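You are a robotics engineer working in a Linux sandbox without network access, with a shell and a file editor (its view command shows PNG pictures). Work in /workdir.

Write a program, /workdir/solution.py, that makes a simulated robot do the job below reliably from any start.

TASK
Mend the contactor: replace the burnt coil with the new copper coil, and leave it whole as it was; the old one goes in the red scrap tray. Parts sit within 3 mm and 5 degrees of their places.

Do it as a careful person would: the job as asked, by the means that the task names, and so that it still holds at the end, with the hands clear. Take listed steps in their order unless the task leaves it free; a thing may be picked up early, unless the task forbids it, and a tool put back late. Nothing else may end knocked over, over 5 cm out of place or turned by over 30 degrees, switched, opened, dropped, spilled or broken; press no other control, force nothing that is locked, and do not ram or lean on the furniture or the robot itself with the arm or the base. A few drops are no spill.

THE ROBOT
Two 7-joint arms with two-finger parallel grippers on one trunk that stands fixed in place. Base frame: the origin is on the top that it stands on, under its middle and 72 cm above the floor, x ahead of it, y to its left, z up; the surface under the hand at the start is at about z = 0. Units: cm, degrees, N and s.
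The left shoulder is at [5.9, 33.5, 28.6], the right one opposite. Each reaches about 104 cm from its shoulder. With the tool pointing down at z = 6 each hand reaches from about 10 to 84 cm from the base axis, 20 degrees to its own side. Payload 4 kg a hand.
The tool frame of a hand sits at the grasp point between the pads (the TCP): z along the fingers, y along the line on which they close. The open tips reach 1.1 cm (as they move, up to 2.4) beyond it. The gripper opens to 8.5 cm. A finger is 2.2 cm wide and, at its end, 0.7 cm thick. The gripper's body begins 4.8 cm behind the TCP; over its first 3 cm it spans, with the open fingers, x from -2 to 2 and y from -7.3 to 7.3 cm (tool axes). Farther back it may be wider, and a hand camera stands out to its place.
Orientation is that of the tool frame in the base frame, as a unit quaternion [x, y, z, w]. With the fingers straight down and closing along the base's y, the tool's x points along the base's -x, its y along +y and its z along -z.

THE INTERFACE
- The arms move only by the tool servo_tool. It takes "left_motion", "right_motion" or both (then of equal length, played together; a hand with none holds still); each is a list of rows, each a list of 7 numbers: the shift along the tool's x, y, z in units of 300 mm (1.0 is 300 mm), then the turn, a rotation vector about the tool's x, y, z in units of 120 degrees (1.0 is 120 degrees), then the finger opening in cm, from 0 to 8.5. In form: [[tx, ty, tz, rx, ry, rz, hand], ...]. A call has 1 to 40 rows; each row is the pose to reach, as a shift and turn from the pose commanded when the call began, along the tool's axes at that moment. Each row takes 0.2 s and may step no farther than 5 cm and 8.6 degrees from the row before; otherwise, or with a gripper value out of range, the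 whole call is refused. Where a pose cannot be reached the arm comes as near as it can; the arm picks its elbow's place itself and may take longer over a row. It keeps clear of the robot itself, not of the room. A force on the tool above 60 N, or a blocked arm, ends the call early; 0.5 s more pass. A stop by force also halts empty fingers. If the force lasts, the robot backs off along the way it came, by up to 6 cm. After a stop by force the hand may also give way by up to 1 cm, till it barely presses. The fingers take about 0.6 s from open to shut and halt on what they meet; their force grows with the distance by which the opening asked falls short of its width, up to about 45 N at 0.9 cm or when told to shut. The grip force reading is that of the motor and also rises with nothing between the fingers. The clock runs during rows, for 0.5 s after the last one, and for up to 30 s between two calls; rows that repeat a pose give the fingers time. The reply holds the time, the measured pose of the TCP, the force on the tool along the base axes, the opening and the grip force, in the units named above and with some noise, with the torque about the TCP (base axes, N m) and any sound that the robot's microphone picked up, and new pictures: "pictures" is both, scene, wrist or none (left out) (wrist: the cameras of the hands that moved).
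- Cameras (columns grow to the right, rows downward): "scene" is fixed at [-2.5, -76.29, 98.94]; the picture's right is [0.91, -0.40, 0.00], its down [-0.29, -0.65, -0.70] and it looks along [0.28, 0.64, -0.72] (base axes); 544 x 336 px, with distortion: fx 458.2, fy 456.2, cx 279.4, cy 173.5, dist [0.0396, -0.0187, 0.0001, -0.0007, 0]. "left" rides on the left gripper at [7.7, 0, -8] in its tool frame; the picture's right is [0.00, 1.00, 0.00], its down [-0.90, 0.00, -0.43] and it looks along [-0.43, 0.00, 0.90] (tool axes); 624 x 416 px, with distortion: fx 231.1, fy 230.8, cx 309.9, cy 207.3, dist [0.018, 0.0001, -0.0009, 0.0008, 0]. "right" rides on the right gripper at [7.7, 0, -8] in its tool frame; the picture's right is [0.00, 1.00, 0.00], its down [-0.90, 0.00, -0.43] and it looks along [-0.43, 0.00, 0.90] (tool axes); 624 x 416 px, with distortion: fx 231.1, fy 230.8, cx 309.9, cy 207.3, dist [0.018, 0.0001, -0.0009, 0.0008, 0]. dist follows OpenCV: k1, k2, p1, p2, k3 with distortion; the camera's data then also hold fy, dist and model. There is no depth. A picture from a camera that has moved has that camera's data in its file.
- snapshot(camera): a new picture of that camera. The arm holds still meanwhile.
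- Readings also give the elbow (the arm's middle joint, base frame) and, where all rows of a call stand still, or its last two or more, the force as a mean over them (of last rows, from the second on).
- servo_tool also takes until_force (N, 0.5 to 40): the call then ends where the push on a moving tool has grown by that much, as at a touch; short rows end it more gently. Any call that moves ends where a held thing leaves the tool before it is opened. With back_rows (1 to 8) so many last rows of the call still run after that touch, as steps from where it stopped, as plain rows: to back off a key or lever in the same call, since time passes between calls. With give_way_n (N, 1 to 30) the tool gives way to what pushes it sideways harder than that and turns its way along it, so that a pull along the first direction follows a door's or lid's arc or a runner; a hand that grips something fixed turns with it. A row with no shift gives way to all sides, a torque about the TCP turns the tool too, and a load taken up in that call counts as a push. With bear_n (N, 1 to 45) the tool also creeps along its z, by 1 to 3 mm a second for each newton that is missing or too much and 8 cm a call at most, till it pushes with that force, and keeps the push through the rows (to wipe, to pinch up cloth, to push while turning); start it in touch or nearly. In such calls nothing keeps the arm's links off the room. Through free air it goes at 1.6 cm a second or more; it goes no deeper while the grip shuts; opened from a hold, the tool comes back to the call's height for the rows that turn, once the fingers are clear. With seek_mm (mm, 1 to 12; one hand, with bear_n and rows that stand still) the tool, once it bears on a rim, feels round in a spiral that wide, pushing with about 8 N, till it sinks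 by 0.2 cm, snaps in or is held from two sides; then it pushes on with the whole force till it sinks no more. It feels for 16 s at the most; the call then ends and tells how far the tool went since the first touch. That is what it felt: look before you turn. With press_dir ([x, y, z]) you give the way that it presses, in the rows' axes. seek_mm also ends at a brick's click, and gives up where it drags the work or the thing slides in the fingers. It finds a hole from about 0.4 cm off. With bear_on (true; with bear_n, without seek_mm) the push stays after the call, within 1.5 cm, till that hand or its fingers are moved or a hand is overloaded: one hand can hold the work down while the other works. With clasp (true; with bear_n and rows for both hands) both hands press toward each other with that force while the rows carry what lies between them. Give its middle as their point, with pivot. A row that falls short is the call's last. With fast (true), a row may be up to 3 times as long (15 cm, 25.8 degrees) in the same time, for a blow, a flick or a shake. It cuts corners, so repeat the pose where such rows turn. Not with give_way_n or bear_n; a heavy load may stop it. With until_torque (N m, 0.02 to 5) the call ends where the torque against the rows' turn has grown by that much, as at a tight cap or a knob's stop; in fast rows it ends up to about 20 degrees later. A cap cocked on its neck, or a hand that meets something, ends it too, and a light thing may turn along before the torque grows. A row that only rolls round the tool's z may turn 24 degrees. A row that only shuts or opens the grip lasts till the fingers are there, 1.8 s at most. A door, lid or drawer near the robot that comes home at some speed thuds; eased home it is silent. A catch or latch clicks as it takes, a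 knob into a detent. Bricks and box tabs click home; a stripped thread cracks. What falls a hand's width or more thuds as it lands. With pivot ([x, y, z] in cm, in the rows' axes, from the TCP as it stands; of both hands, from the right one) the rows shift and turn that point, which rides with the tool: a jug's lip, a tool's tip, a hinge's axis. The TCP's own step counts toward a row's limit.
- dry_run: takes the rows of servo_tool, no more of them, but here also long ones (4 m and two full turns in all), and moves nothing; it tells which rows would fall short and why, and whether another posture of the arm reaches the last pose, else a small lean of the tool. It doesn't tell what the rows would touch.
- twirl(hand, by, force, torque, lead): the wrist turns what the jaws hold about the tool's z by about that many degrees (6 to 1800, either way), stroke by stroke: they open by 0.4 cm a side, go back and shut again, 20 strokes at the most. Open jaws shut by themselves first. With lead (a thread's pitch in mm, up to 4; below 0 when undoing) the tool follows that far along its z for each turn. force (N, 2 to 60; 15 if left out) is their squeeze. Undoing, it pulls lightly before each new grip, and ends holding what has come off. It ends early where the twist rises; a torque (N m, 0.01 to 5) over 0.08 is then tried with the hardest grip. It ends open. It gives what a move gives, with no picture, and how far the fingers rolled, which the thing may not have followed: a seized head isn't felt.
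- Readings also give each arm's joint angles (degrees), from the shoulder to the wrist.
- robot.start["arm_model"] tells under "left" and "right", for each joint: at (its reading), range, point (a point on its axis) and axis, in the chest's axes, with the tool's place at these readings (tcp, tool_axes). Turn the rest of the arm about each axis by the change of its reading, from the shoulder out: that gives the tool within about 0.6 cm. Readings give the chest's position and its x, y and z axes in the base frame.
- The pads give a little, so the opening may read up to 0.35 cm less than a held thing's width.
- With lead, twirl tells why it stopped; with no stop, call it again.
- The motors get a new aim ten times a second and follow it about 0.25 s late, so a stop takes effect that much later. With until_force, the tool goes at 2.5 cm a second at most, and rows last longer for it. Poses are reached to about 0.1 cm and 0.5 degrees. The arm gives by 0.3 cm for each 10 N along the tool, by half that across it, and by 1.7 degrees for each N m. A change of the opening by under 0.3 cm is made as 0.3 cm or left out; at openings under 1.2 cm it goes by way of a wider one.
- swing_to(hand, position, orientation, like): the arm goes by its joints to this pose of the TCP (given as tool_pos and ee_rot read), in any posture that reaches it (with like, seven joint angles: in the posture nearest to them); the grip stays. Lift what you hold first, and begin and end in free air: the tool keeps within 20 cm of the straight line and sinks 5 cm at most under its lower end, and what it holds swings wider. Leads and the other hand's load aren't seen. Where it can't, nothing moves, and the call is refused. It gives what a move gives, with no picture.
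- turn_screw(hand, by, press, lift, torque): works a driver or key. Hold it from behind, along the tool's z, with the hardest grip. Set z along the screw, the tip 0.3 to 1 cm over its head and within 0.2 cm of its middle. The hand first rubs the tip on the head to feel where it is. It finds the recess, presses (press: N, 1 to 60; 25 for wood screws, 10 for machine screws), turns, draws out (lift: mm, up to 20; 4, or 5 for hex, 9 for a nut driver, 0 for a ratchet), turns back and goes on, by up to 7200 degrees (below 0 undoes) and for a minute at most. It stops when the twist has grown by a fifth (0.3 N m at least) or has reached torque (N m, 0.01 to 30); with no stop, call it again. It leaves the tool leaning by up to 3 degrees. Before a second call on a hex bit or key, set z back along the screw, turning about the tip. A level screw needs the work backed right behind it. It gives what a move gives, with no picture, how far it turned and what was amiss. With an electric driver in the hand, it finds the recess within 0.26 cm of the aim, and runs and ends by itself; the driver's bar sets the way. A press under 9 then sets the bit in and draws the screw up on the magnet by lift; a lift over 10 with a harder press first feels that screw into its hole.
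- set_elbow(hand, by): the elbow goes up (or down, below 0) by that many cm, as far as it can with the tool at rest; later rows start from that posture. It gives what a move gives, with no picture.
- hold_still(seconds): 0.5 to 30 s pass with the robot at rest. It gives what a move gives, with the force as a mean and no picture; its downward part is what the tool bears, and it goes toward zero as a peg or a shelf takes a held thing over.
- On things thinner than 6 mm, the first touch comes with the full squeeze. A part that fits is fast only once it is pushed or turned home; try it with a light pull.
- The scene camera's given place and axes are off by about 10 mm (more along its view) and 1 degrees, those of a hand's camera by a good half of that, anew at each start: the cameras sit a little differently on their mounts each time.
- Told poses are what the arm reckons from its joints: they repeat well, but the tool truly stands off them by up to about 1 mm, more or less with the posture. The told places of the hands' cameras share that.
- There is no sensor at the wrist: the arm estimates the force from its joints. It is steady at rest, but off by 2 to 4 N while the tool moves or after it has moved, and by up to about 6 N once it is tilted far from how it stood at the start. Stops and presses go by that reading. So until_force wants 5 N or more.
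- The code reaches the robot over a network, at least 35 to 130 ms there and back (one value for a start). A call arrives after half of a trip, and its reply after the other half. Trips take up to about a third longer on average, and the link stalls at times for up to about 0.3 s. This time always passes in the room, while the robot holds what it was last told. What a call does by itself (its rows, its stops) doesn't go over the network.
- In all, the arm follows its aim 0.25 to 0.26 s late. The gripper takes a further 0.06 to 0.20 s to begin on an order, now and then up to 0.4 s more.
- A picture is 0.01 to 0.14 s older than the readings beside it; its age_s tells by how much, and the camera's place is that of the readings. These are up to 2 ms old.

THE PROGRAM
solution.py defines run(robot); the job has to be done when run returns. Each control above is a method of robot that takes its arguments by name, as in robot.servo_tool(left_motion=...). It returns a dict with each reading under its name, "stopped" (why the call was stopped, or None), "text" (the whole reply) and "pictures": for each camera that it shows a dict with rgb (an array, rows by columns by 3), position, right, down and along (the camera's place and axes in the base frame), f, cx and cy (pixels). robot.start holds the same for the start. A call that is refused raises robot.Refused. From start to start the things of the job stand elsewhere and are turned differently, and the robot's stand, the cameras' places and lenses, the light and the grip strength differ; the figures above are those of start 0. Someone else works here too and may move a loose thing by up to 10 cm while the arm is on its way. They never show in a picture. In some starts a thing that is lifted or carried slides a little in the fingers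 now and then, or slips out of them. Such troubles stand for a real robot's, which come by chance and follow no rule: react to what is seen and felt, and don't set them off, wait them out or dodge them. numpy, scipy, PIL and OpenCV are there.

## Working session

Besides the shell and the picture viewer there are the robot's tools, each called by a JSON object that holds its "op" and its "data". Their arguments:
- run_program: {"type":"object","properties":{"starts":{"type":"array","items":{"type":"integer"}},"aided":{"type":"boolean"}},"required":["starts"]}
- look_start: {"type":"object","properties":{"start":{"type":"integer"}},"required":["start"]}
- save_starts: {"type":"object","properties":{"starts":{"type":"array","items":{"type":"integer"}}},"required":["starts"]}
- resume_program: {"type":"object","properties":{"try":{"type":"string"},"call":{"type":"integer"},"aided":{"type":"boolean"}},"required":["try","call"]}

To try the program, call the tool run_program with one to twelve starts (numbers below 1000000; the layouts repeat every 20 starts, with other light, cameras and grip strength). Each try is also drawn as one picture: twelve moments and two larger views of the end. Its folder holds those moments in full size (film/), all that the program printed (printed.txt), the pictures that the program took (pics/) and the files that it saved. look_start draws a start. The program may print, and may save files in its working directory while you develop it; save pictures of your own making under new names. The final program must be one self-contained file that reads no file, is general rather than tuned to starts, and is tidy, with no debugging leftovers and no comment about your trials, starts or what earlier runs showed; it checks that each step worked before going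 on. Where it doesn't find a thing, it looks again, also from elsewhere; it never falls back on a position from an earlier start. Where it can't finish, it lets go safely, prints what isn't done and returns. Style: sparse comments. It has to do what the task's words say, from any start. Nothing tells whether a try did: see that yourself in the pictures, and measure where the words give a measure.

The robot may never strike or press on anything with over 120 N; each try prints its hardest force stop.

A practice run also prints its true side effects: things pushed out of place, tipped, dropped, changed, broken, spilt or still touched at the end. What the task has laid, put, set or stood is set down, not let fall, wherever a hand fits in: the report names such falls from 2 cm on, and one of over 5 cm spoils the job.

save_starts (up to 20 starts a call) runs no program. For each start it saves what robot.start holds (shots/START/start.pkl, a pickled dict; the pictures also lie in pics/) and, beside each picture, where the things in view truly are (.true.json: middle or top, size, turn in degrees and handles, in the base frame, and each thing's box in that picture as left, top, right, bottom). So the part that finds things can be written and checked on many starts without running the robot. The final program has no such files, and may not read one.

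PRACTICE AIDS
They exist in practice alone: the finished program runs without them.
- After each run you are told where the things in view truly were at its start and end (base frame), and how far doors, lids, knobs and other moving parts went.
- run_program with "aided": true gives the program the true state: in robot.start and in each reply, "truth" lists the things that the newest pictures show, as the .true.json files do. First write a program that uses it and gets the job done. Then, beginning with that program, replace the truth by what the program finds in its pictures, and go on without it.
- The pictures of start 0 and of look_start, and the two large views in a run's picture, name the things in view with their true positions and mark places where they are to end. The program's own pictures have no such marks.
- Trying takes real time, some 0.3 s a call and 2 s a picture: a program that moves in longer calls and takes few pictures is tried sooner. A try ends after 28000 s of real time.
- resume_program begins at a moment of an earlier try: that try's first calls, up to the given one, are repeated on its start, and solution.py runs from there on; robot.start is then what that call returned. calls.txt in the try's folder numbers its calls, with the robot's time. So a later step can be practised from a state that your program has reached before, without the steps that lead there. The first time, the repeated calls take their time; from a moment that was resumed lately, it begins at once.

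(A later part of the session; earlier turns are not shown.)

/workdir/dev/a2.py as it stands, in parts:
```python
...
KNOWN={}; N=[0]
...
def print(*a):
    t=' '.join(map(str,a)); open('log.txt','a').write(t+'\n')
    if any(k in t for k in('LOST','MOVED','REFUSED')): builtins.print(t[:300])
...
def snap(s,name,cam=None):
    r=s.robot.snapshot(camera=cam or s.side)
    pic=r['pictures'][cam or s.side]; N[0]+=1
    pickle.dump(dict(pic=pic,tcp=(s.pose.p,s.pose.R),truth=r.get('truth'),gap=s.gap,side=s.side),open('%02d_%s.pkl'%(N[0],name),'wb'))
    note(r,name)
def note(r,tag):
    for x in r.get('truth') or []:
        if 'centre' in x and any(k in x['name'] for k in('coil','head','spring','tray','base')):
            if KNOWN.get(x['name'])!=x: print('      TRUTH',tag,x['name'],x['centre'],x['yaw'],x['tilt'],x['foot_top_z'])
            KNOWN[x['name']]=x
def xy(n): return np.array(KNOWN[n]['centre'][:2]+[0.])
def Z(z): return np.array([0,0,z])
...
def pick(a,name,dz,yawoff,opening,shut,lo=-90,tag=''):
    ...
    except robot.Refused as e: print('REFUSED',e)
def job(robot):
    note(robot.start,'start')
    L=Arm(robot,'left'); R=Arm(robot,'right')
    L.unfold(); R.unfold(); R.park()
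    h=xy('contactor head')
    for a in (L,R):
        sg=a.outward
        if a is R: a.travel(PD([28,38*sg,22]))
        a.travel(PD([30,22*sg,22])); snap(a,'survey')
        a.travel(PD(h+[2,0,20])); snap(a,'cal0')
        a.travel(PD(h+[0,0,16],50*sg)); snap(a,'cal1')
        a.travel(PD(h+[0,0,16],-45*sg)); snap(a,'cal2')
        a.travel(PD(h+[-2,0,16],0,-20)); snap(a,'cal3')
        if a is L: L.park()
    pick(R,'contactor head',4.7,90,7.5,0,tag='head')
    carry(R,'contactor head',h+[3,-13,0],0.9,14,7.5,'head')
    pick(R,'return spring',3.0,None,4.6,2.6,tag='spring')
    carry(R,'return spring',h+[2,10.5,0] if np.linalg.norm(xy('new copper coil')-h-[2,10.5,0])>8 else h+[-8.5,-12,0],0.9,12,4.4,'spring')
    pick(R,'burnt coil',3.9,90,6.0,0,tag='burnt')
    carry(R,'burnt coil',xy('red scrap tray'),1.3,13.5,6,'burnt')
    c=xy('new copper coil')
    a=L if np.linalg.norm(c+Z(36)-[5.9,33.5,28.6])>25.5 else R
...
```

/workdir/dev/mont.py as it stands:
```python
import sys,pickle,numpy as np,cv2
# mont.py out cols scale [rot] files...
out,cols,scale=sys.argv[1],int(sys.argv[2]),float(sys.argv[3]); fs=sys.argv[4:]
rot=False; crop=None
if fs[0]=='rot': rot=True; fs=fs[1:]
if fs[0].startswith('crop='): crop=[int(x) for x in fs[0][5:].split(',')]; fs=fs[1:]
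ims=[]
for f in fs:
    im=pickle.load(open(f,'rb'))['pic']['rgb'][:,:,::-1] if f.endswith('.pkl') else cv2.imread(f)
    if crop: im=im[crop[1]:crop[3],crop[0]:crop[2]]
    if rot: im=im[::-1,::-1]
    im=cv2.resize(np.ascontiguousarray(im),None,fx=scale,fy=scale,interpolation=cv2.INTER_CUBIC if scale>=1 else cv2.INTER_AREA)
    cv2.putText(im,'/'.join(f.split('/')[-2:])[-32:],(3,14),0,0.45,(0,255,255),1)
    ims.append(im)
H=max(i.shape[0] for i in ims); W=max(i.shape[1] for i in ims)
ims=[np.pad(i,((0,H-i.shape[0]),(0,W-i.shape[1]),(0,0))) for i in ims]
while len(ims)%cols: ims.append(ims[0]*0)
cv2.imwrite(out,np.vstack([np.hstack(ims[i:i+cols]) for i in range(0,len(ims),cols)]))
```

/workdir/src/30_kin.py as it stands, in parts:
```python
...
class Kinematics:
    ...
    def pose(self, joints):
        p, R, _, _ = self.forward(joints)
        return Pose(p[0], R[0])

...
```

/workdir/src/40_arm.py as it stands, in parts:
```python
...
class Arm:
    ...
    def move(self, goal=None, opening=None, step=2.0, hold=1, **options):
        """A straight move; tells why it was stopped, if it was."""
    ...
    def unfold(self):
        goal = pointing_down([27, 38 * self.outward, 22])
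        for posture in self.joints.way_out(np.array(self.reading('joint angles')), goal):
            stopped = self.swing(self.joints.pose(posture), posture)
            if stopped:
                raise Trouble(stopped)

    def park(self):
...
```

```bash
cd /workdir && for s in 0 14; do echo == $s; grep -n -A22 "TRUTH new_up" runs/009_start$s/log.txt | sed -e 's/  */ /g' -e 's/ elb.*\] \[/ [/' | cut -c1-260; done
```

```text
== 0
102: TRUTH new_up new copper coil [34.7, 23.3, 8.7] 24.0 0 [7.1, 10.3]
103- INHAND new copper coil [-0.05 -0.02 2.27] tilt 0 yaw 24.0
104-t=155.5 left p [35.12 4.63 11.01] err [-0.06 -0.01 0.01] rot [ 0.02 -0.11 0.27] F [1.0, 1.9, -1.6] gap 4.35 gf 44.2 elb [41.49, 34.02, 51.31] 
105-t=157.3 left p [35.28 0. 10.93] err [-0.02 0. -0.07] rot [ 0. -0.34 0. ] F [2.4, 0.1, 0.6] gap 4.35 gf 45.1 elb [42.41, 29.61, 49.5] 
106- TRUTH new_there new copper coil [35.3, 0.0, 8.6] -90.0 0 [7.0, 10.2]
107- INHAND new copper coil [-0.01 0. 2.33] tilt 0 yaw -90.0
108-t=158.3 left p [35.21 0.05 9.92] err [-0.07 0.05 -0.01] rot [ 0. -0.34 0. ] F [2.9, -0.7, 0.1] gap 4.35 gf 44.7 elb [42.61, 29.51, 49.09] 
109- TRUTH new_low new copper coil [35.3, 0.0, 7.6] -90.0 0 [6.0, 9.2]
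110- INHAND new copper coil [-0.08 -0.05 2.32] tilt 0 yaw -90.0
111-t=159.8 left p [35.25 0.03 9.49] err [-0.03 0.03 2.66] rot [ 0. -0.34 0. ] F [2.5, 0.2, 1.5] gap 4.35 gf 44.3 ["stopped in row 4 (left hand): the force on the tool changed by as much as was asked; the commanded pose now lies on the row's line, as far along
112- TRUTH new_down new copper coil [35.3, 0.0, 7.2] -90.0 0 [5.6, 8.8]
113- INHAND new copper coil [-0.04 -0.03 2.29] tilt 0 yaw -90.0
114-t=161.2 left p [35.25 0.02 9.49] err [ 0. -0.01 0. ] rot [0. 0. 0.] F [2.8, 0.0, 1.4] gap 6.08 gf 0.1 elb [42.7, 29.39, 48.9] 
115-t=162.7 left p [35.29 0. 15.52] err [ 0.04 -0.03 0.03] rot [0.11 0.46 0.11] F [0.5, -0.8, -0.8] gap 6.08 gf 0.0 elb [40.79, 30.4, 52.11] 
116- TRUTH new_left new copper coil [35.2, 0.9, 6.3] -90.0 38 [3.7, 9.0]
117-t=163.8 left p [35.29 -0.02 17. ] err [ 0.04 -0.05 0. ] rot [0.11 0.46 0.11] F [0.9, 0.1, 0.5] gap 6.08 gf 0.0 elb [40.6, 30.61, 52.5] 
118-t=166.7 left p [30.17 26.62 20.47] err [-0. 0.01 -0.03] rot [-0. -0.24 0.23] F [1.3, -2.4, -0.2] gap 6.08 gf 0.1 elb [31.88, 58.0, 50.4] 
119-t=168.6 left p [27.99 38.03 21.98] err [-0.01 0.03 -0.02] rot [0. 0.11 0.11] F [0.9, -2.4, 0.2] gap 6.08 gf 0.1 elb [17.89, 67.58, 49.4] 
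120-t=170.9 left p [23.02 51.57 22.05] err [ 0.02 -0. 0.05] rot [-0.36 0.01 0.02] F [2.3, -0.7, 1.3] gap 6.08 gf 0.0 elb [-3.42, 68.4, 49.28] 
121-t=172.1 left p [20.97 56.99 21.99] err [-0.03 -0.01 -0.01] rot [-0.06 -0.15 0.28] F [1.6, -2.7, 0.9] gap 6.08 gf 0.1 elb [-8.99, 66.31, 49.58] 
122-t=174.2 right p [ 25.99 -43.45 22. ] err [-0.01 -0.02 0. ] rot [ 0.01 0.11 -0. ] F [0.5, -0.9, -0.7] gap 6.08 gf 0.1 elb [8.7, -69.49, 49.39] 
123-t=175.6 right p [ 28. -37.95 21.97] err [ 0. 0.05 -0.03] rot [-0.11 0.11 0.11] F [0.3, -0.8, -1.3] gap 6.08 gf 0.0 elb [17.9, -67.51, 49.6] 
124-t=178.0 right p [ 30.83 -23.09 18.92] err [-0.03 -0.01 -0. ] rot [-0.11 0.11 0.11] F [0.3, -0.6, -0.7] gap 6.08 gf 0.0 elb [34.9, -54.2, 50.7] 
== 14
107: TRUTH new_up new copper coil [29.3, 22.2, 8.7] -62.0 0 [7.1, 10.3]
108- INHAND new copper coil [-0. 0.11 2.33] tilt 0 yaw -62.0
109-t=172.9 left p [35.36 9.97 10.96] err [ 0.06 -0.03 -0.04] rot [ 0. 0. -0.23] F [2.2, 1.1, -0.5] gap 4.35 gf 37.5 elb [40.99, 39.6, 50.99] 
110- TRUTH new_there new copper coil [35.3, 10.0, 8.7] -90.0 0 [7.1, 10.3]
111- INHAND new copper coil [0.06 0.03 2.26] tilt 0 yaw -90.0
112-t=174.0 left p [35.3 9.93 9.83] err [-0.06 -0.04 -0.03] rot [ 0. 0. -0.11] F [1.4, 0.9, -0.4] gap 4.35 gf 37.4 elb [41.4, 39.19, 50.42] 
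113- TRUTH new_low new copper coil [35.3, 10.0, 7.5] -90.0 0 [5.9, 9.1]
114- INHAND new copper coil [0. 0.07 2.33] tilt 0 yaw -90.0
115-t=175.4 left p [35.33 10. 9.5 ] err [-0.03 0.03 2.74] rot [ 0. 0. -0.11] F [0.8, 1.3, 0.0] gap 4.35 gf 37.7 ["stopped in row 4 (left hand): the force on the tool changed by as much as was asked; the commanded pose now lies on the row's line, as far along a
116- TRUTH new_down new copper coil [35.3, 10.0, 7.2] -90.0 0 [5.6, 8.8]
117- INHAND new copper coil [ 0.03 -0. 2.3 ] tilt 0 yaw -90.0
118-t=176.9 left p [35.34 10. 9.5 ] err [0.01 0. 0. ] rot [0. 0. 0.] F [1.1, 1.2, -0.2] gap 5.95 gf 0.0 elb [41.5, 39.2, 50.31] 
119-t=178.2 left p [35.32 10.03 15.53] err [-0.01 0.03 0.03] rot [0. 0. 0.] F [0.9, -0.6, -0.1] gap 5.95 gf 0.0 elb [39.0, 40.4, 53.59] 
120- TRUTH new_left new copper coil [35.2, 10.9, 6.3] -90.0 38 [3.7, 8.9]
121-t=179.3 left p [35.36 10.01 17.03] err [0.03 0.01 0.03] rot [0. 0. 0.] F [1.4, 0.9, -1.1] gap 5.95 gf 0.1 elb [38.6, 40.7, 54.0] 
122-t=182.3 left p [28.89 34.53 21.35] err [-0.03 0.03 -0.02] rot [-0. -0.11 0.24] F [0.3, -1.0, -0.2] gap 5.95 gf 0.1 elb [22.91, 65.3, 49.71] 
123-t=183.4 left p [28. 38. 22.03] err [0. 0. 0.03] rot [ 0. -0.11 0.23] F [0.6, -0.6, 0.3] gap 5.95 gf 0.1 elb [17.9, 67.59, 49.4] 
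124-t=185.8 left p [22.96 51.61 22. ] err [-0.04 0.04 0. ] rot [ 0.1 -0.33 -0.09] F [0.6, -0.1, 0.0] gap 5.95 gf 0.1 elb [-3.6, 68.4, 49.29] 
125-t=187.0 left p [20.95 57.04 22.02] err [-0.05 0.04 0.02] rot [0.11 0.04 0.03] F [1.5, -0.8, 0.3] gap 5.95 gf 0.0 elb [-8.9, 66.1, 49.9] 
126-t=189.1 right p [ 26.02 -43.39 21.98] err [ 0.02 0.04 -0.02] rot [-0.23 0.03 0.23] F [0.8, -0.4, -0.2] gap 5.95 gf 0.0 elb [8.91, -69.4, 49.5] 
127-t=190.5 right p [ 27.97 -38. 21.95] err [-0.03 0. -0.05] rot [-0.23 0.34 0. ] F [1.0, 0.1, 0.8] gap 5.95 gf 0.1 elb [18.17, -67.51, 49.39] 
128-t=192.9 right p [ 30.32 -23.39 19.52] err [ 0.02 -0.02 0.02] rot [-0.11 0.11 -0.23] F [0.5, 0.8, 0.1] gap 5.95 gf 0.1 elb [34.91, -54.5, 50.41] 
129-t=196.0 right p [35.44 9.55 13.87] err [-0.04 0.02 -0.01] rot [-0.23 0. 0. ] F [1.4, 0.0, 0.1] gap 5.95 gf 0.1 elb [40.71, -21.01, 49.19] 
```

```bash
cd /workdir && for s in 4 8 9; do echo == $s; tail -n 18 runs/009_start$s/log.txt | head -14 | sed -e 's/  */ /g' | cut -c1-330; done; echo == 7; tail -n 14 runs/009_start7/log.txt | sed -e 's/  */ /g' | cut -c1-330
```

```text
== 4
t=213.9 right p [30.28 5.05 13.93] err [-0.02 0.05 -0.07] rot [-0.11 0. 0. ] F [1.2, 2.1, -4.9] gap 5.6 gf 46.8 elb [40.3, -24.0, 51.19] 
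 TRUTH head2_there contactor head [30.3, 5.0, 12.4] -90.0 0 [9.0, 15.7]
 INHAND contactor head [-0.02 -0.05 1.53] tilt 0 yaw -90.0
t=215.3 right p [30.3 5.03 11.51] err [ 0.02 -0.02 -0.02] rot [-0.11 0. 0. ] F [0.9, 2.5, -2.1] gap 5.6 gf 46.5 elb [40.89, -23.5, 50.2] 
 TRUTH head2_low contactor head [30.3, 5.0, 10.0] -90.0 0 [6.6, 13.3]
 INHAND contactor head [ 0. -0.03 1.51] tilt 0 yaw -90.0
t=219.6 right p [30.25 5.02 10.17] err [-0.03 -0.03 2.84] rot [-1.03 0. 0. ] F [-2.2, -2.0, 3.0] gap 5.6 gf 46.9 elb [41.08, -22.8, 49.4] ["stopped in row 19 (right hand): the force on the tool changed by as much as was asked; the commanded pose now lies on the row's line, as far along as the tool got"]
 TRUTH head2_down contactor head [30.2, 5.0, 8.6] -90.0 1 [5.2, 12.1]
 TRUTH head2_down burnt coil [32.8, -19.9, 2.9] -90.0 0 [1.3, 4.5]
 INHAND contactor head [0.05 0.01 1.57] tilt 1 yaw -90.0
t=220.7 right p [30.22 4.89 10.03] err [-0.06 -0.16 0.5 ] rot [ 0.69 -0.11 0.11] F [-3.2, -4.6, 12.5] gap 5.6 gf 46.6 elb [41.3, -23.61, 49.63] 
t=222.6 right p [30.22 4.88 10.03] err [-0.06 -0.17 0.5 ] rot [ 0.57 -0.11 0.11] F [-1.8, 2.3, 1.7] gap 7.56 gf 0.0 elb [41.2, -23.6, 49.6] 
t=224.2 right p [30.32 4.92 16.89] err [ 0.02 -0.08 -0.11] rot [1.03 0.23 0.11] F [-1.6, 2.3, -1.1] gap 7.56 gf 0.0 elb [39.62, -25.31, 52.81] 
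 TRUTH end contactor head [30.2, 4.9, 8.5] -90.0 0 [5.1, 11.9]
== 8
 INHAND contactor head [-0.04 -0. 1.3 ] tilt 0 yaw -90.0
t=225.6 right p [30.34 0.07 14. ] err [0.04 0.07 0. ] rot [ 0.11 -0.11 0. ] F [-0.1, 0.0, -4.4] gap 5.59 gf 45.8 elb [41.19, -28.81, 51.3] 
 TRUTH head2_there contactor head [30.4, 0.0, 12.7] -90.0 0 [9.3, 16.1]
 INHAND contactor head [-0.06 -0.07 1.3 ] tilt 0 yaw -90.0
t=227.2 right p [30.19 0.04 11.26] err [-0.05 -0.03 -0.04] rot [0.11 0. 0. ] F [-0.5, 1.4, -1.2] gap 5.59 gf 45.8 elb [41.8, -28.09, 50.1] 
 TRUTH head2_low contactor head [30.3, 0.0, 10.0] -90.0 0 [6.6, 13.3]
 INHAND contactor head [-0.11 -0.04 1.26] tilt 0 yaw -90.0
t=231.7 right p [30.2 -0.02 10. ] err [-0.04 -0.09 2.9 ] rot [-0.8 0.11 0.23] F [-3.3, -2.3, 3.5] gap 5.59 gf 45.9 elb [42.19, -27.4, 49.4] ["stopped in row 18 (right hand): the force on the tool changed by as much as was asked; the commanded pose now lies on the row's line, as far along as the tool got"]
 TRUTH head2_down contactor head [30.2, -0.1, 8.7] -90.0 2 [5.2, 12.2]
 INHAND contactor head [-0. -0.06 1.3 ] tilt 2 yaw -90.0
t=232.8 right p [30.15 -0.12 9.78] err [-0.09 -0.19 0.48] rot [ 0.23 -0.11 -0.23] F [-3.0, -6.6, 14.0] gap 5.59 gf 46.1 elb [42.19, -27.91, 49.42] 
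t=234.9 right p [30.15 -0.13 9.78] err [-0.09 -0.2 0.48] rot [ 0.23 -0.11 -0.23] F [-0.8, 1.4, 0.5] gap 7.57 gf 0.0 elb [42.21, -27.91, 49.49] 
t=236.5 right p [30.32 -0.01 16.89] err [ 0.02 -0.01 -0.11] rot [ 0.92 -0.23 -0.23] F [0.7, -1.5, -2.7] gap 7.57 gf 0.2 elb [40.21, -29.9, 52.9] 
 TRUTH end contactor head [30.2, -0.1, 8.5] -90.0 1 [5.1, 11.9]
== 9
 TRUTH head2_there contactor head [30.3, 5.0, 12.6] -90.0 0 [9.3, 16.0]
 INHAND contactor head [ 0.01 -0.06 1.4 ] tilt 0 yaw -90.0
t=244.1 right p [30.31 5.05 11.23] err [ 0. -0.01 -0.07] rot [-0.11 0. 0.11] F [-1.3, 0.7, -3.3] gap 5.6 gf 45.3 elb [40.99, -23.4, 49.92] 
 TRUTH head2_low contactor head [30.3, 5.1, 9.9] -90.0 0 [6.5, 13.3]
 INHAND contactor head [0.01 0.05 1.33] tilt 0 yaw -90.0
t=248.9 right p [30.3 5.02 9.32] err [-0.01 -0.04 2.22] rot [-0.11 -0.11 0.11] F [-3.2, 0.6, -1.6] gap 5.6 gf 44.0 elb [41.4, -22.99, 48.98] ['heard: snap', "stopped in row 20 (right hand): the force on the tool changed by as much as was asked; the commanded pose now lies on the row's line, as far along as the tool got"]
 TRUTH head2_down return spring [30.4, 4.9, 7.2] -92.0 0 [6.2, 8.2]
 TRUTH head2_down contactor head [30.3, 5.0, 8.0] -90.0 0 [4.6, 11.4]
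 TRUTH head2_down burnt coil [32.9, -20.0, 2.9] -90.0 0 [1.3, 4.5]
 INHAND contactor head [ 0. -0.02 1.32] tilt 0 yaw -90.0
t=250.1 right p [30.31 5.02 9.32] err [ 0. -0.04 0.02] rot [-0.11 -0.11 0.11] F [-4.4, -0.4, -0.9] gap 5.6 gf 44.8 elb [41.4, -22.99, 48.98] 
t=251.9 right p [30.31 5.02 9.33] err [ 0. -0.04 0.03] rot [-0.11 -0.11 0. ] F [-2.8, 1.3, 0.6] gap 7.56 gf 0.1 elb [41.4, -22.99, 48.98] 
t=253.5 right p [30.35 5.02 16.99] err [ 0.05 0.02 -0.01] rot [-0.11 -0.11 0. ] F [-1.3, 1.3, 0.3] gap 7.56 gf 0.0 elb [39.4, -24.6, 52.79] 
 TRUTH end return spring [30.4, 5.0, 7.2] -92.0 0 [6.2, 8.2]
== 7
t=121.4 right p [32.28 20.55 3.85] err [0.04 0.04 0.49] rot [ 0. -0.11 0. ] F [-0.6, -1.4, 1.6] gap 2.75 gf 19.7 elb [34.82, -8.4, 46.81] ["stopped in row 7 (right hand): the force on the tool changed by as much as was asked; the commanded pose now lies on the row's line, as far along as the tool got"]
 TRUTH spring_down return spring [32.3, 20.6, 1.9] -90.0 0 [0.9, 2.9]
 INHAND return spring [-0.02 0.05 1.95] tilt 0 yaw -90.0
t=122.9 right p [32.27 20.63 3.91] err [-0.01 0.08 0.06] rot [0. 0. 0.] F [-1.3, 1.2, 0.9] gap 4.35 gf 0.0 elb [34.82, -8.4, 46.81] 
t=124.8 right p [32.23 20.54 12.06] err [-0.05 -0.01 0.06] rot [0. 0. 0.] F [-0.2, -0.5, -1.7] gap 4.41 gf 0.0 elb [33.31, -9.92, 50.8] 
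t=126.1 right p [31.58 16.95 12.55] err [-0.01 -0.02 -0.05] rot [ 0.11 -0.04 -0.11] F [-0.9, 1.1, -0.9] gap 4.41 gf 0.1 elb [35.99, -13.39, 50.69] 
t=127.5 right p [30.21 9.75 13.78] err [ 0.01 -0.05 -0.02] rot [ 0.11 -0.11 0. ] F [-0.5, -0.1, -0.8] gap 4.41 gf 0.1 elb [39.1, -19.81, 50.99] 
t=128.8 right p [30.2 9.76 13.76] err [ 0. -0.04 -0.04] rot [ 0.11 -0.11 0. ] F [-0.6, -0.1, -0.9] gap 6.0 gf 0.1 elb [39.1, -19.81, 50.99] 
t=130.7 right p [30.13 9.76 7.31] err [-0.07 -0.04 0.01] rot [ 0. -0.11 0. ] F [1.0, -0.6, 1.1] gap 6.0 gf 0.1 elb [40.3, -18.32, 48.09] 
t=132.8 right p [30.14 9.76 7.35] err [-0.06 -0.04 0.05] rot [ 0.11 -0.11 0. ] F [1.1, -0.6, 1.6] gap 4.35 gf 41.8 elb [40.17, -18.3, 48.21] 
t=134.9 right p [30.19 9.81 8.92] err [-0.01 0.01 0.02] rot [ 0.11 -0.11 0. ] F [-0.2, -0.1, -3.2] gap 4.35 gf 41.4 elb [40.12, -18.69, 48.69] 
t=136.5 right p [30.21 9.79 13.56] err [ 0.01 -0.01 0.06] rot [ 0.23 -0.11 0. ] F [-0.4, -0.9, -2.2] gap 2.64 gf 2.9 elb [38.91, -19.73, 51.19] ['stopped in row 5 (right hand): the held thing left the tool; the commanded pose is now the measured one']
 TRUTH stopped burnt coil [30.1, 10.9, 6.4] -90.0 38 [3.6, 9.1]
LOST stopped in row 5 (right hand): the held thing left the tool; the commanded pose is now the measured one
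```

```bash
cd /workdir && python dev/mont.py v/a.png 3 1.5 crop=142,130,482,400 runs/009_start7/*stopped2.pkl runs/009_start0/*new_low.pkl runs/009_start0/*new_left.pkl runs/009_start4/*head2_down.pkl runs/009_start9/*head2_down.pkl runs/009_start9/*burnt_left.pkl; for s in 1 5; do grep -B6 -A3 MOVED runs/009_start$s/log.txt | sed -e 's/  */ /g' | cut -c1-120; done; tail -n 12 runs/009_start14/log.txt | sed -e 's/  */ /g' | cut -c1-150
```

```text
t=183.3 right p [ 30.68 -22.71 19.15] err [0.02 0. 0.01] rot [-0.11 -0.11 -0.23] F [-0.1, -1.1, -0.3] gap 5.97 gf 0.0 el
t=186.4 right p [35.95 7.83 13.45] err [-0.02 -0.03 0.02] rot [-0.11 0.34 -0.34] F [-0.4, 0.2, -2.2] gap 5.97 gf 0.0 elb
t=188.7 right p [37.36 15.49 12. ] err [ 0.06 -0.01 0. ] rot [ 0. 0.34 -0.34] F [0.0, -0.4, -0.1] gap 5.97 gf 0.0 elb [3
t=190.6 right p [37.32 15.48 12.02] err [ 0.02 -0.02 0.02] rot [ 0.23 -0.23 0. ] F [-0.4, -0.5, 0.5] gap 4.56 gf 0.1 elb
t=192.8 right p [37.37 15.57 4.26] err [0.07 0.07 0.36] rot [-0.11 -0.23 0. ] F [0.9, 0.7, 7.4] gap 4.6 gf 0.8 elb [38.7
 TRUTH spring2_pre return spring [43.8, 15.1, 1.9] -88.0 0 [0.9, 2.9]
MOVED LATE return spring
t=194.8 right p [37.25 15.56 13. ] err [-0.05 0.06 0. ] rot [ 0. -0.11 0. ] F [-1.4, -0.6, -1.3] gap 4.56 gf 0.1 elb [37
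t=196.3 right p [43.82 15.16 12.03] err [0.02 0.06 0.03] rot [-0.11 0.11 0.11] F [0.3, 2.3, -0.1] gap 4.56 gf 0.1 elb [3
t=197.3 right p [43.8 15.09 11.96] err [ 0. -0.01 -0.04] rot [-0.11 0. 0.11] F [1.8, 0.1, -0.5] gap 4.56 gf 0.0 elb [36.
t=190.6 right p [ 28.01 -38. 21.97] err [ 0.01 0. -0.03] rot [-0.23 0. -0.34] F [1.5, -1.4, 0.5] gap 6.07 gf 0.1 elb [18
t=193.2 right p [ 27.56 -23.58 18.03] err [0.04 0.02 0.03] rot [-0.23 0. 0.23] F [1.4, -1.2, 0.2] gap 6.07 gf 0.0 elb [3
t=195.9 right p [26.81 -2.01 11.98] err [ 0.01 -0.01 -0.02] rot [-0.11 0.23 0. ] F [0.8, -1.2, -0.1] gap 6.07 gf 0.0 elb
t=197.3 right p [26.81 -1.98 11.97] err [ 0.01 0.02 -0.03] rot [0. 0.23 0. ] F [0.8, -1.0, -0.2] gap 4.55 gf 0.1 elb [41
t=199.4 right p [26.77 -2.01 3.84] err [-0.03 -0.01 -0.06] rot [0. 0.23 0. ] F [0.8, 0.6, 0.7] gap 4.55 gf 0.0 elb [43.4
 TRUTH spring2_pre return spring [25.6, -8.2, 1.9] -79.0 0 [0.9, 2.9]
MOVED LATE return spring
t=201.4 right p [26.79 -1.98 13.09] err [-0.01 0.02 0.09] rot [0. 0.11 0. ] F [1.0, 0.0, -1.0] gap 4.55 gf 0.0 elb [40.9
t=202.7 right p [25.66 -8.21 12.03] err [ 0.06 -0.01 0.03] rot [ 0.11 0.11 -0.11] F [0.6, 0.3, -0.6] gap 4.55 gf 0.1 elb
t=203.7 right p [25.65 -8.18 12.02] err [0.05 0.02 0.02] rot [0. 0.23 0. ] F [0.4, 0.2, -0.6] gap 4.55 gf 0.1 elb [41.5,
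t=190.5 right p [ 27.97 -38. 21.95] err [-0.03 0. -0.05] rot [-0.23 0.34 0. ] F [1.0, 0.1, 0.8] gap 5.95 gf 0.1 elb [18.17, -67.51, 49.39] 
t=192.9 right p [ 30.32 -23.39 19.52] err [ 0.02 -0.02 0.02] rot [-0.11 0.11 -0.23] F [0.5, 0.8, 0.1] gap 5.95 gf 0.1 elb [34.91, -54.5, 50.41] 
t=196.0 right p [35.44 9.55 13.87] err [-0.04 0.02 -0.01] rot [-0.23 0. 0. ] F [1.4, 0.0, 0.1] gap 5.95 gf 0.1 elb [40.71, -21.01, 49.19] 
t=197.7 right p [36.58 16.85 12.6 ] err [-0.05 0.01 -0.03] rot [0. 0. 0.] F [0.9, -0.3, -0.6] gap 5.95 gf 0.0 elb [36.81, -13.9, 49.99] 
t=199.0 right p [37.14 20.52 11.96] err [-0.06 0.02 -0.04] rot [0. 0.11 0. ] F [2.0, -0.1, -0.6] gap 5.95 gf 0.1 elb [33.7, -9.91, 50.19] 
t=200.3 right p [37.17 20.51 11.98] err [-0.03 0.01 -0.02] rot [ 0. 0.11 -0.11] F [2.1, -0.2, -0.6] gap 4.56 gf 0.1 elb [33.7, -9.91, 50.19] 
t=202.4 right p [37.22 20.51 4.13] err [0.02 0.01 0.23] rot [-0.34 0. -0.11] F [0.9, -0.7, 4.4] gap 4.64 gf 1.3 elb [35.01, -8.51, 46.69] 
t=204.4 right p [37.18 20.5 3.98] err [-0.02 0. 0.08] rot [ 0. 0. -0.11] F [2.0, 1.8, 2.8] gap 2.75 gf 17.7 elb [35.09, -8.59, 46.83] 
t=206.4 right p [37.24 20.5 5.54] err [0.04 0. 0.04] rot [ 0. 0. -0.11] F [1.7, 0.3, -2.0] gap 2.75 gf 17.5 elb [34.81, -8.89, 47.5] 
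t=208.2 right p [37.18 20.54 12.05] err [-0.02 0.04 0.05] rot [0.11 0. 0. ] F [1.0, 0.9, -0.8] gap 2.59 gf 0.0 elb [33.5, -9.89, 50.5] ['stopped in ro
 TRUTH stopped return spring [37.6, 18.7, 1.9] -124.0 0 [0.9, 2.9]
LOST stopped in row 6 (right hand): the held thing left the tool; the commanded pose is now the measured one
```

View /workdir/v/a.png

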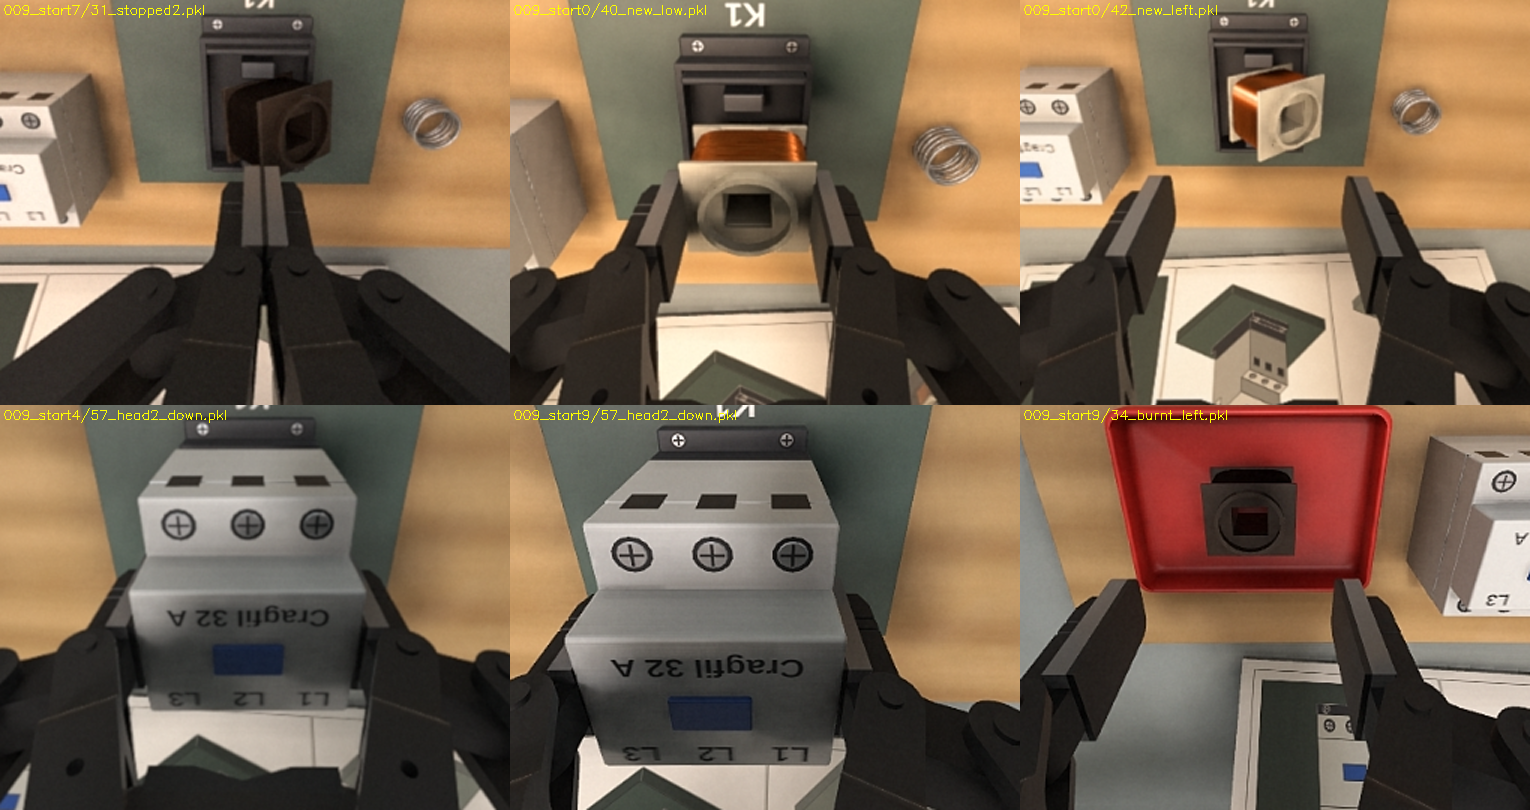

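```bash
cd /workdir && for d in runs/008_start* runs/009_start*; do echo -n "$d: "; f=$d/log.txt; [ -f $f ] || f=$d/printed.txt; grep "TRUTH.*contactor base" $f | sed -e 's/.*TRUTH //' -e 's/contactor base//' | tr '\n' ';'; echo; done; python - <<'E'
import pickle,numpy as np
from scipy.spatial.transform import Rotation as Ro
np.set_printoptions(suppress=True,precision=2,linewidth=200)
for s in range(20):
    st=pickle.load(open(f'shots/{s}/start.pkl','rb')); o=[]
    for side in('left','right'):
        p=st['pictures'][side]; R=Ro.from_quat(st[side+'_ee_rot']).as_matrix()
        o+=[R.T@(np.array(p['position'])-st[side+'_tool_pos']),R.T@p['along'],round(p['f']),p['rgb'].shape[:2]]
    print(s,*o)
E
```

```text
runs/008_start13: start  [25.3, 0.0, 3.3] -90.0 0 [0.9, 5.6];
runs/008_start2: start  [25.3, 0.0, 3.3] -90.0 0 [0.9, 5.6];head_up  [25.3, -0.1, 3.3] -90.0 0 [0.9, 5.6];
runs/008_start6: start  [25.3, -5.0, 3.3] -90.0 0 [0.9, 5.6];
runs/009_start0: start  [35.3, 0.0, 3.3] -90.0 0 [0.9, 5.6];head_up  [35.2, -0.2, 3.3] -90.0 0 [0.9, 5.6];
runs/009_start1: start  [35.3, 5.0, 3.3] -90.0 0 [0.9, 5.6];
runs/009_start10: start  [35.3, 15.0, 3.3] -90.0 0 [0.9, 5.6];head_up  [35.2, 14.8, 3.3] -90.0 0 [0.9, 5.6];
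runs/009_start11: start  [35.3, 15.0, 3.3] -90.0 0 [0.9, 5.6];
runs/009_start12: start  [25.3, 15.0, 3.3] -90.0 0 [0.9, 5.6];
runs/009_start14: start  [35.3, 10.0, 3.3] -90.0 0 [0.9, 5.6];head_up  [35.2, 9.8, 3.3] -90.0 0 [0.9, 5.6];
runs/009_start3: start  [30.3, 5.0, 3.3] -90.0 0 [0.9, 5.6];
runs/009_start4: start  [30.3, 5.0, 3.3] -90.0 0 [0.9, 5.6];head_up  [30.2, 4.9, 3.3] -90.0 0 [0.9, 5.6];
runs/009_start5: start  [35.3, 10.0, 3.3] -90.0 0 [0.9, 5.6];head_up  [35.3, 9.9, 3.3] -90.0 0 [0.9, 5.6];
runs/009_start7: start  [30.3, 10.0, 3.3] -90.0 0 [0.9, 5.6];head_up  [30.2, 9.8, 3.3] -90.0 0 [0.9, 5.6];
runs/009_start8: start  [30.3, 0.0, 3.3] -90.0 0 [0.9, 5.6];head_up  [30.2, -0.2, 3.3] -90.0 0 [0.9, 5.6];
runs/009_start9: start  [30.3, 5.0, 3.3] -90.0 0 [0.9, 5.6];
0 [ 7.78 -0.07 -7.86] [-0.43  0.    0.9 ] 231 (416, 624) [ 7.66  0.02 -8.  ] [-0.43  0.    0.9 ] 231 (416, 624)
1 [ 7.8   0.02 -7.89] [-0.43 -0.    0.9 ] 231 (416, 624) [ 7.65  0.   -7.99] [-0.43 -0.    0.9 ] 231 (416, 624)
2 [ 7.73  0.14 -7.87] [-0.43 -0.    0.9 ] 231 (416, 624) [ 7.65 -0.03 -7.99] [-0.43 -0.    0.9 ] 231 (416, 624)
3 [ 7.74 -0.07 -7.88] [-0.43 -0.    0.9 ] 231 (416, 624) [ 7.7   0.05 -7.95] [-0.43  0.    0.9 ] 231 (416, 624)
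4 [ 7.6  -0.08 -7.74] [-0.43  0.    0.9 ] 231 (416, 624) [ 7.75  0.08 -7.97] [-0.43  0.    0.9 ] 231 (416, 624)
5 [ 7.65 -0.08 -7.85] [-0.43  0.    0.9 ] 231 (416, 624) [ 7.74  0.03 -8.01] [-0.43  0.    0.9 ] 231 (416, 624)
6 [ 7.61 -0.02 -7.87] [-0.43  0.    0.9 ] 231 (416, 624) [ 7.77  0.03 -7.99] [-0.43 -0.    0.9 ] 231 (416, 624)
7 [ 7.73  0.13 -7.84] [-0.43 -0.    0.9 ] 231 (416, 624) [ 7.64 -0.04 -8.  ] [-0.43 -0.    0.9 ] 231 (416, 624)
8 [ 7.57  0.03 -7.87] [-0.43  0.    0.9 ] 231 (416, 624) [ 7.74 -0.03 -8.03] [-0.43  0.    0.9 ] 231 (416, 624)
9 [ 7.61 -0.02 -7.87] [-0.43  0.    0.9 ] 231 (416, 624) [ 7.72 -0.01 -7.96] [-0.43  0.    0.9 ] 231 (416, 624)
10 [ 7.64 -0.14 -7.64] [-0.43  0.    0.9 ] 231 (416, 624) [ 7.7   0.06 -7.97] [-0.43  0.    0.9 ] 231 (416, 624)
11 [ 7.68  0.12 -7.9 ] [-0.43 -0.    0.9 ] 231 (416, 624) [ 7.76 -0.01 -7.97] [-0.43 -0.    0.9 ] 231 (416, 624)
12 [ 7.59 -0.02 -7.86] [-0.43  0.    0.9 ] 231 (416, 624) [ 7.7  -0.04 -8.  ] [-0.43  0.    0.9 ] 231 (416, 624)
13 [ 7.63 -0.06 -7.89] [-0.43 -0.    0.9 ] 231 (416, 624) [ 7.72  0.01 -8.  ] [-0.43  0.    0.9 ] 231 (416, 624)
14 [ 7.8   0.05 -7.85] [-0.43 -0.    0.9 ] 231 (416, 624) [ 7.67  0.01 -7.97] [-0.43  0.    0.9 ] 231 (416, 624)
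15 [ 7.78 -0.04 -7.87] [-0.43 -0.    0.9 ] 231 (416, 624) [ 7.64 -0.02 -7.97] [-0.43 -0.    0.9 ] 231 (416, 624)
16 [ 7.6   0.06 -7.86] [-0.43  0.    0.9 ] 231 (416, 624) [ 7.68 -0.03 -8.  ] [-0.43 -0.    0.9 ] 231 (416, 624)
17 [ 7.73  0.09 -7.87] [-0.43 -0.    0.9 ] 231 (416, 624) [ 7.66 -0.01 -7.96] [-0.43  0.    0.9 ] 231 (416, 624)
18 [ 7.6  -0.06 -7.89] [-0.43 -0.    0.9 ] 231 (416, 624) [ 7.7   0.02 -8.  ] [-0.43 -0.    0.9 ] 231 (416, 624)
19 [ 7.57 -0.1  -7.66] [-0.43  0.    0.9 ] 231 (416, 624) [ 7.72  0.02 -7.97] [-0.43  0.    0.9 ] 231 (416, 624)
```

```bash
cd /workdir && python - <<'E'
s=open('dev/a2.py').read()
head=s[:s.index('def job(robot):')]
open('dev/lib2.py','w').write(head)
open('dev/e5.py','w').write('''
def job(robot):
    note(robot.start,'start')
    L=Arm(robot,'left'); R=Arm(robot,'right')
    L.unfold(); R.unfold(); L.park()
    h=xy('contactor head')
    pick(R,'contactor head',4.7,90,7.5,0,tag='head')
    f0=R.push; z0=R.pose.p[2]; out=[]
    for k in range(16):
        R.move(R.aim+Z(0.1),hold=2); out.append((round(R.pose.p[2]-z0,2),round(f0-R.push,1)))
        if 'pop' in R.reply['text']: break
    snap(R,'popped')
    builtins.print(' '.join('%.2f:%.0f'%o for o in out),KNOWN['contactor base']['centre'])
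''')
E
cat src/00_head.py src/30_kin.py src/40_arm.py dev/lib2.py dev/e5.py > solution.py
```

```text
(no output)
```

{"op": "run_program", "data": {"starts": [15,16,17,18,19,20,40,60], "aided": true}}

```text
start 15: the program ran to its end; ended at 62 s after 29 calls; force stops 0; side effects: ct head is still touched; picture: runs/010_start15/film.png
truly, at the start (base frame, cm): new copper coil middle [36.5, 27.9, 2.5], turned -158.0 degrees; contactor head middle [35.3, 15.0, 8.0], turned -90.0 degrees; red scrap tray top [37.8, -10.0, 1.3], turned -90.0 degrees; red scrap tray middle [37.8, -10.0, 2.0], turned -90.0 degrees; contactor base middle [35.3, 15.0, 3.3], turned -90.0 degrees; repair kit board middle [35.8, 15.0, 0.5], turned -90.0 degrees; contactor leaflet middle [60.8, 12.2, 13.3], turned -90.0 degrees
truly, at the end (base frame, cm): new copper coil middle [36.5, 27.9, 2.5], turned -158.0 degrees; contactor head middle [35.3, 15.0, 9.0], turned -90.0 degrees; red scrap tray top [37.8, -10.0, 1.3], turned -90.0 degrees; contactor base middle [35.3, 15.0, 3.3], turned -90.0 degrees; repair kit board middle [35.8, 15.0, 0.5], turned -90.0 degrees; contactor leaflet middle [60.8, 12.2, 13.3], turned -90.0 degrees; red scrap tray middle [37.8, -10.0, 2.0], turned -90.0 degrees
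0.00:3 0.00:6 0.00:10 0.01:12 0.01:13 0.01:14 0.02:15 0.02:17 0.16:17 0.29:21 0.97:5 [35.3, 15.0, 3.3]

start 16: the program ran to its end; ended at 55 s after 25 calls; force stops 0; side effects: ct head is still touched; picture: runs/010_start16/film.png
truly, at the start (base frame, cm): new copper coil middle [24.0, 25.7, 2.5], turned 101.0 degrees; contactor head middle [30.3, 5.0, 8.0], turned -90.0 degrees; red scrap tray top [32.8, -20.0, 1.3], turned -90.0 degrees; contactor leaflet middle [55.3, 12.4, 13.3], turned -90.0 degrees; red scrap tray middle [32.8, -20.0, 2.0], turned -90.0 degrees; contactor base middle [30.3, 5.0, 3.3], turned -90.0 degrees; repair kit board middle [30.8, 5.0, 0.5], turned -90.0 degrees
truly, at the end (base frame, cm): new copper coil middle [24.0, 25.7, 2.5], turned 101.0 degrees; contactor head middle [30.3, 5.1, 9.1], turned -90.0 degrees; burnt coil middle [30.3, 5.0, 5.0], turned -90.0 degrees; red scrap tray top [32.8, -20.0, 1.3], turned -90.0 degrees; contactor base middle [30.3, 5.0, 3.3], turned -90.0 degrees; repair kit board middle [30.8, 5.0, 0.5], turned -90.0 degrees; contactor leaflet middle [55.3, 12.4, 13.3], turned -90.0 degrees; red scrap tray middle [32.8, -20.0, 2.0], turned -90.0 degrees
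0.00:2 0.00:6 0.01:10 0.01:13 0.01:16 0.13:16 0.24:20 1.15:4 [30.3, 5.0, 3.3]

start 17: the program ran to its end; ended at 39 s after 23 calls; force stops 0; side effects: ct head is still touched; picture: runs/010_start17/film.png
truly, at the start (base frame, cm): new copper coil middle [30.5, 19.0, 2.5], turned -4.0 degrees; contactor head middle [30.3, 5.0, 8.0], turned -90.0 degrees; red scrap tray top [32.8, -20.0, 1.3], turned -90.0 degrees; contactor leaflet middle [56.6, 9.9, 13.3], turned -90.0 degrees; red scrap tray middle [32.8, -20.0, 2.0], turned -90.0 degrees; contactor base middle [30.3, 5.0, 3.3], turned -90.0 degrees; repair kit board middle [30.8, 5.0, 0.5], turned -90.0 degrees
truly, at the end (base frame, cm): new copper coil middle [30.5, 19.0, 2.5], turned -4.0 degrees; contactor head middle [30.3, 5.0, 8.9], turned -90.0 degrees; red scrap tray top [32.8, -20.0, 1.3], turned -90.0 degrees; contactor base middle [30.3, 5.0, 3.3], turned -90.0 degrees; repair kit board middle [30.8, 5.0, 0.5], turned -90.0 degrees; contactor leaflet middle [56.6, 9.9, 13.3], turned -90.0 degrees; red scrap tray middle [32.8, -20.0, 2.0], turned -90.0 degrees
0.00:2 0.00:5 0.00:9 0.01:12 0.11:14 0.20:14 0.27:17 0.89:2 [30.3, 5.0, 3.3]

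start 18: the program ran to its end; ended at 49 s after 25 calls; force stops 0; side effects: ct head is still touched; picture: runs/010_start18/film.png
truly, at the start (base frame, cm): new copper coil middle [27.1, 19.0, 2.5], turned -109.0 degrees; contactor head middle [30.3, 0.0, 8.0], turned -90.0 degrees; red scrap tray top [32.8, -25.0, 1.3], turned -90.0 degrees; red scrap tray middle [32.8, -25.0, 2.0], turned -90.0 degrees; contactor leaflet middle [56.8, -3.0, 13.3], turned -92.0 degrees; contactor base middle [30.3, 0.0, 3.3], turned -90.0 degrees; repair kit board middle [30.8, 0.0, 0.5], turned -90.0 degrees; blue strap link middle [50.0, 18.5, 71.5], turned -90.0 degrees; spares board middle [37.2, -25.0, 70.5], turned -90.0 degrees
truly, at the end (base frame, cm): new copper coil middle [27.1, 19.0, 2.5], turned -109.0 degrees; contactor head middle [30.3, 0.0, 8.9], turned -90.0 degrees; red scrap tray top [32.8, -25.0, 1.3], turned -90.0 degrees; contactor base middle [30.3, 0.0, 3.3], turned -90.0 degrees; repair kit board middle [30.8, 0.0, 0.5], turned -90.0 degrees; contactor leaflet middle [56.8, -3.0, 13.3], turned -92.0 degrees; red scrap tray middle [32.8, -25.0, 2.0], turned -90.0 degrees
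0.00:3 0.00:7 0.01:10 0.01:14 0.12:14 0.24:17 0.31:17 0.90:4 [30.3, 0.0, 3.3]

start 19: the program ran to its end; ended at 40 s after 22 calls; force stops 0; side effects: ct head is still touched; picture: runs/010_start19/film.png
truly, at the start (base frame, cm): new copper coil middle [30.1, 28.3, 2.5], turned 111.0 degrees; contactor head middle [25.3, 5.0, 8.0], turned -90.0 degrees; red scrap tray top [27.8, -20.0, 1.3], turned -90.0 degrees; red scrap tray middle [27.8, -20.0, 2.0], turned -90.0 degrees; contactor leaflet middle [52.6, 12.2, 13.3], turned -89.0 degrees; contactor base middle [25.3, 5.0, 3.3], turned -90.0 degrees; repair kit board middle [25.8, 5.0, 0.5], turned -90.0 degrees
truly, at the end (base frame, cm): new copper coil middle [30.1, 28.3, 2.5], turned 111.0 degrees; contactor head middle [25.3, 5.0, 8.8], turned -90.0 degrees; red scrap tray top [27.8, -20.0, 1.3], turned -90.0 degrees; contactor base middle [25.3, 5.0, 3.3], turned -90.0 degrees; repair kit board middle [25.8, 5.0, 0.5], turned -90.0 degrees; red scrap tray middle [27.8, -20.0, 2.0], turned -90.0 degrees; contactor leaflet middle [52.6, 12.2, 13.3], turned -89.0 degrees
0.00:3 0.01:6 0.01:10 0.03:12 0.21:15 0.25:15 0.84:1 [25.3, 5.0, 3.3]

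start 20: the program ran to its end; ended at 48 s after 26 calls; force stops 0; side effects: ct head is still touched; picture: runs/010_start20/film.png
truly, at the start (base frame, cm): new copper coil middle [34.7, 23.2, 2.5], turned 24.0 degrees; contactor head middle [35.3, 0.0, 8.0], turned -90.0 degrees; red scrap tray top [37.8, -25.0, 1.3], turned -90.0 degrees; contactor leaflet middle [62.1, -0.6, 13.3], turned -87.0 degrees; red scrap tray middle [37.8, -25.0, 2.0], turned -90.0 degrees; contactor base middle [35.3, 0.0, 3.3], turned -90.0 degrees; repair kit board middle [35.8, 0.0, 0.5], turned -90.0 degrees; spares board middle [42.2, -25.0, 70.5], turned -90.0 degrees; links middle [43.0, -17.2, 71.7], turned 0.0 degrees
truly, at the end (base frame, cm): new copper coil middle [34.7, 23.2, 2.5], turned 24.0 degrees; contactor head middle [35.3, 0.0, 9.0], turned -90.0 degrees; red scrap tray top [37.8, -25.0, 1.3], turned -90.0 degrees; contactor base middle [35.3, 0.0, 3.3], turned -90.0 degrees; repair kit board middle [35.8, 0.0, 0.5], turned -90.0 degrees; contactor leaflet middle [62.1, -0.6, 13.3], turned -87.0 degrees; red scrap tray middle [37.8, -25.0, 2.0], turned -90.0 degrees
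0.00:3 0.00:6 0.00:10 0.01:12 0.01:16 0.12:16 0.22:19 0.32:19 1.02:2 [35.3, 0.0, 3.3]

start 40: the program ran to its end; ended at 42 s after 27 calls; force stops 0; side effects: ct head is still touched; picture: runs/010_start40/film.png
truly, at the start (base frame, cm): new copper coil middle [34.7, 23.2, 2.5], turned 24.0 degrees; contactor head middle [35.3, 0.0, 8.0], turned -90.0 degrees; red scrap tray top [37.8, -25.0, 1.3], turned -90.0 degrees; red scrap tray middle [37.8, -25.0, 2.0], turned -90.0 degrees; contactor leaflet middle [62.1, -0.6, 13.3], turned -87.0 degrees; contactor base middle [35.3, 0.0, 3.3], turned -90.0 degrees; repair kit board middle [35.8, 0.0, 0.5], turned -90.0 degrees; blue strap link middle [55.0, 18.5, 71.5], turned -90.0 degrees
truly, at the end (base frame, cm): new copper coil middle [34.7, 23.2, 2.5], turned 24.0 degrees; contactor head middle [35.3, 0.0, 9.3], turned -90.0 degrees; red scrap tray top [37.8, -25.0, 1.3], turned -90.0 degrees; contactor base middle [35.2, -0.1, 3.3], turned -90.0 degrees; repair kit board middle [35.8, 0.0, 0.5], turned -90.0 degrees; contactor leaflet middle [62.1, -0.6, 13.3], turned -87.0 degrees; red scrap tray middle [37.8, -25.0, 2.0], turned -90.0 degrees
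0.00:2 0.00:6 0.00:9 0.01:13 0.01:16 0.01:18 0.02:20 0.21:21 0.28:23 0.29:25 0.29:25 1.30:0 [35.2, -0.1, 3.3]

start 60: the program ran to its end; ended at 45 s after 30 calls; force stops 0; side effects: ct head is still touched; picture: runs/010_start60/film.png
truly, at the start (base frame, cm): new copper coil middle [34.7, 23.2, 2.5], turned 24.0 degrees; contactor head middle [35.3, 0.0, 8.0], turned -90.0 degrees; red scrap tray top [37.8, -25.0, 1.3], turned -90.0 degrees; contactor leaflet middle [62.1, -0.6, 13.3], turned -87.0 degrees; red scrap tray middle [37.8, -25.0, 2.0], turned -90.0 degrees; contactor base middle [35.3, 0.0, 3.3], turned -90.0 degrees; repair kit board middle [35.8, 0.0, 0.5], turned -90.0 degrees
truly, at the end (base frame, cm): new copper coil middle [34.7, 23.2, 2.5], turned 24.0 degrees; contactor head middle [35.3, -0.1, 8.7], turned -90.0 degrees; red scrap tray top [37.8, -25.0, 1.3], turned -90.0 degrees; contactor base middle [35.2, -0.1, 3.9], turned -90.0 degrees; repair kit board middle [35.8, 0.0, 0.5], turned -90.0 degrees; contactor leaflet middle [62.1, -0.6, 13.3], turned -87.0 degrees; red scrap tray middle [37.8, -25.0, 2.0], turned -90.0 degrees
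0.00:5 0.00:8 0.01:11 0.01:14 0.03:15 0.04:18 0.04:20 0.05:22 0.05:23 0.16:25 0.23:27 0.32:28 0.47:27 0.55:28 0.64:28 0.72:28 [35.2, -0.1, 3.9]
```

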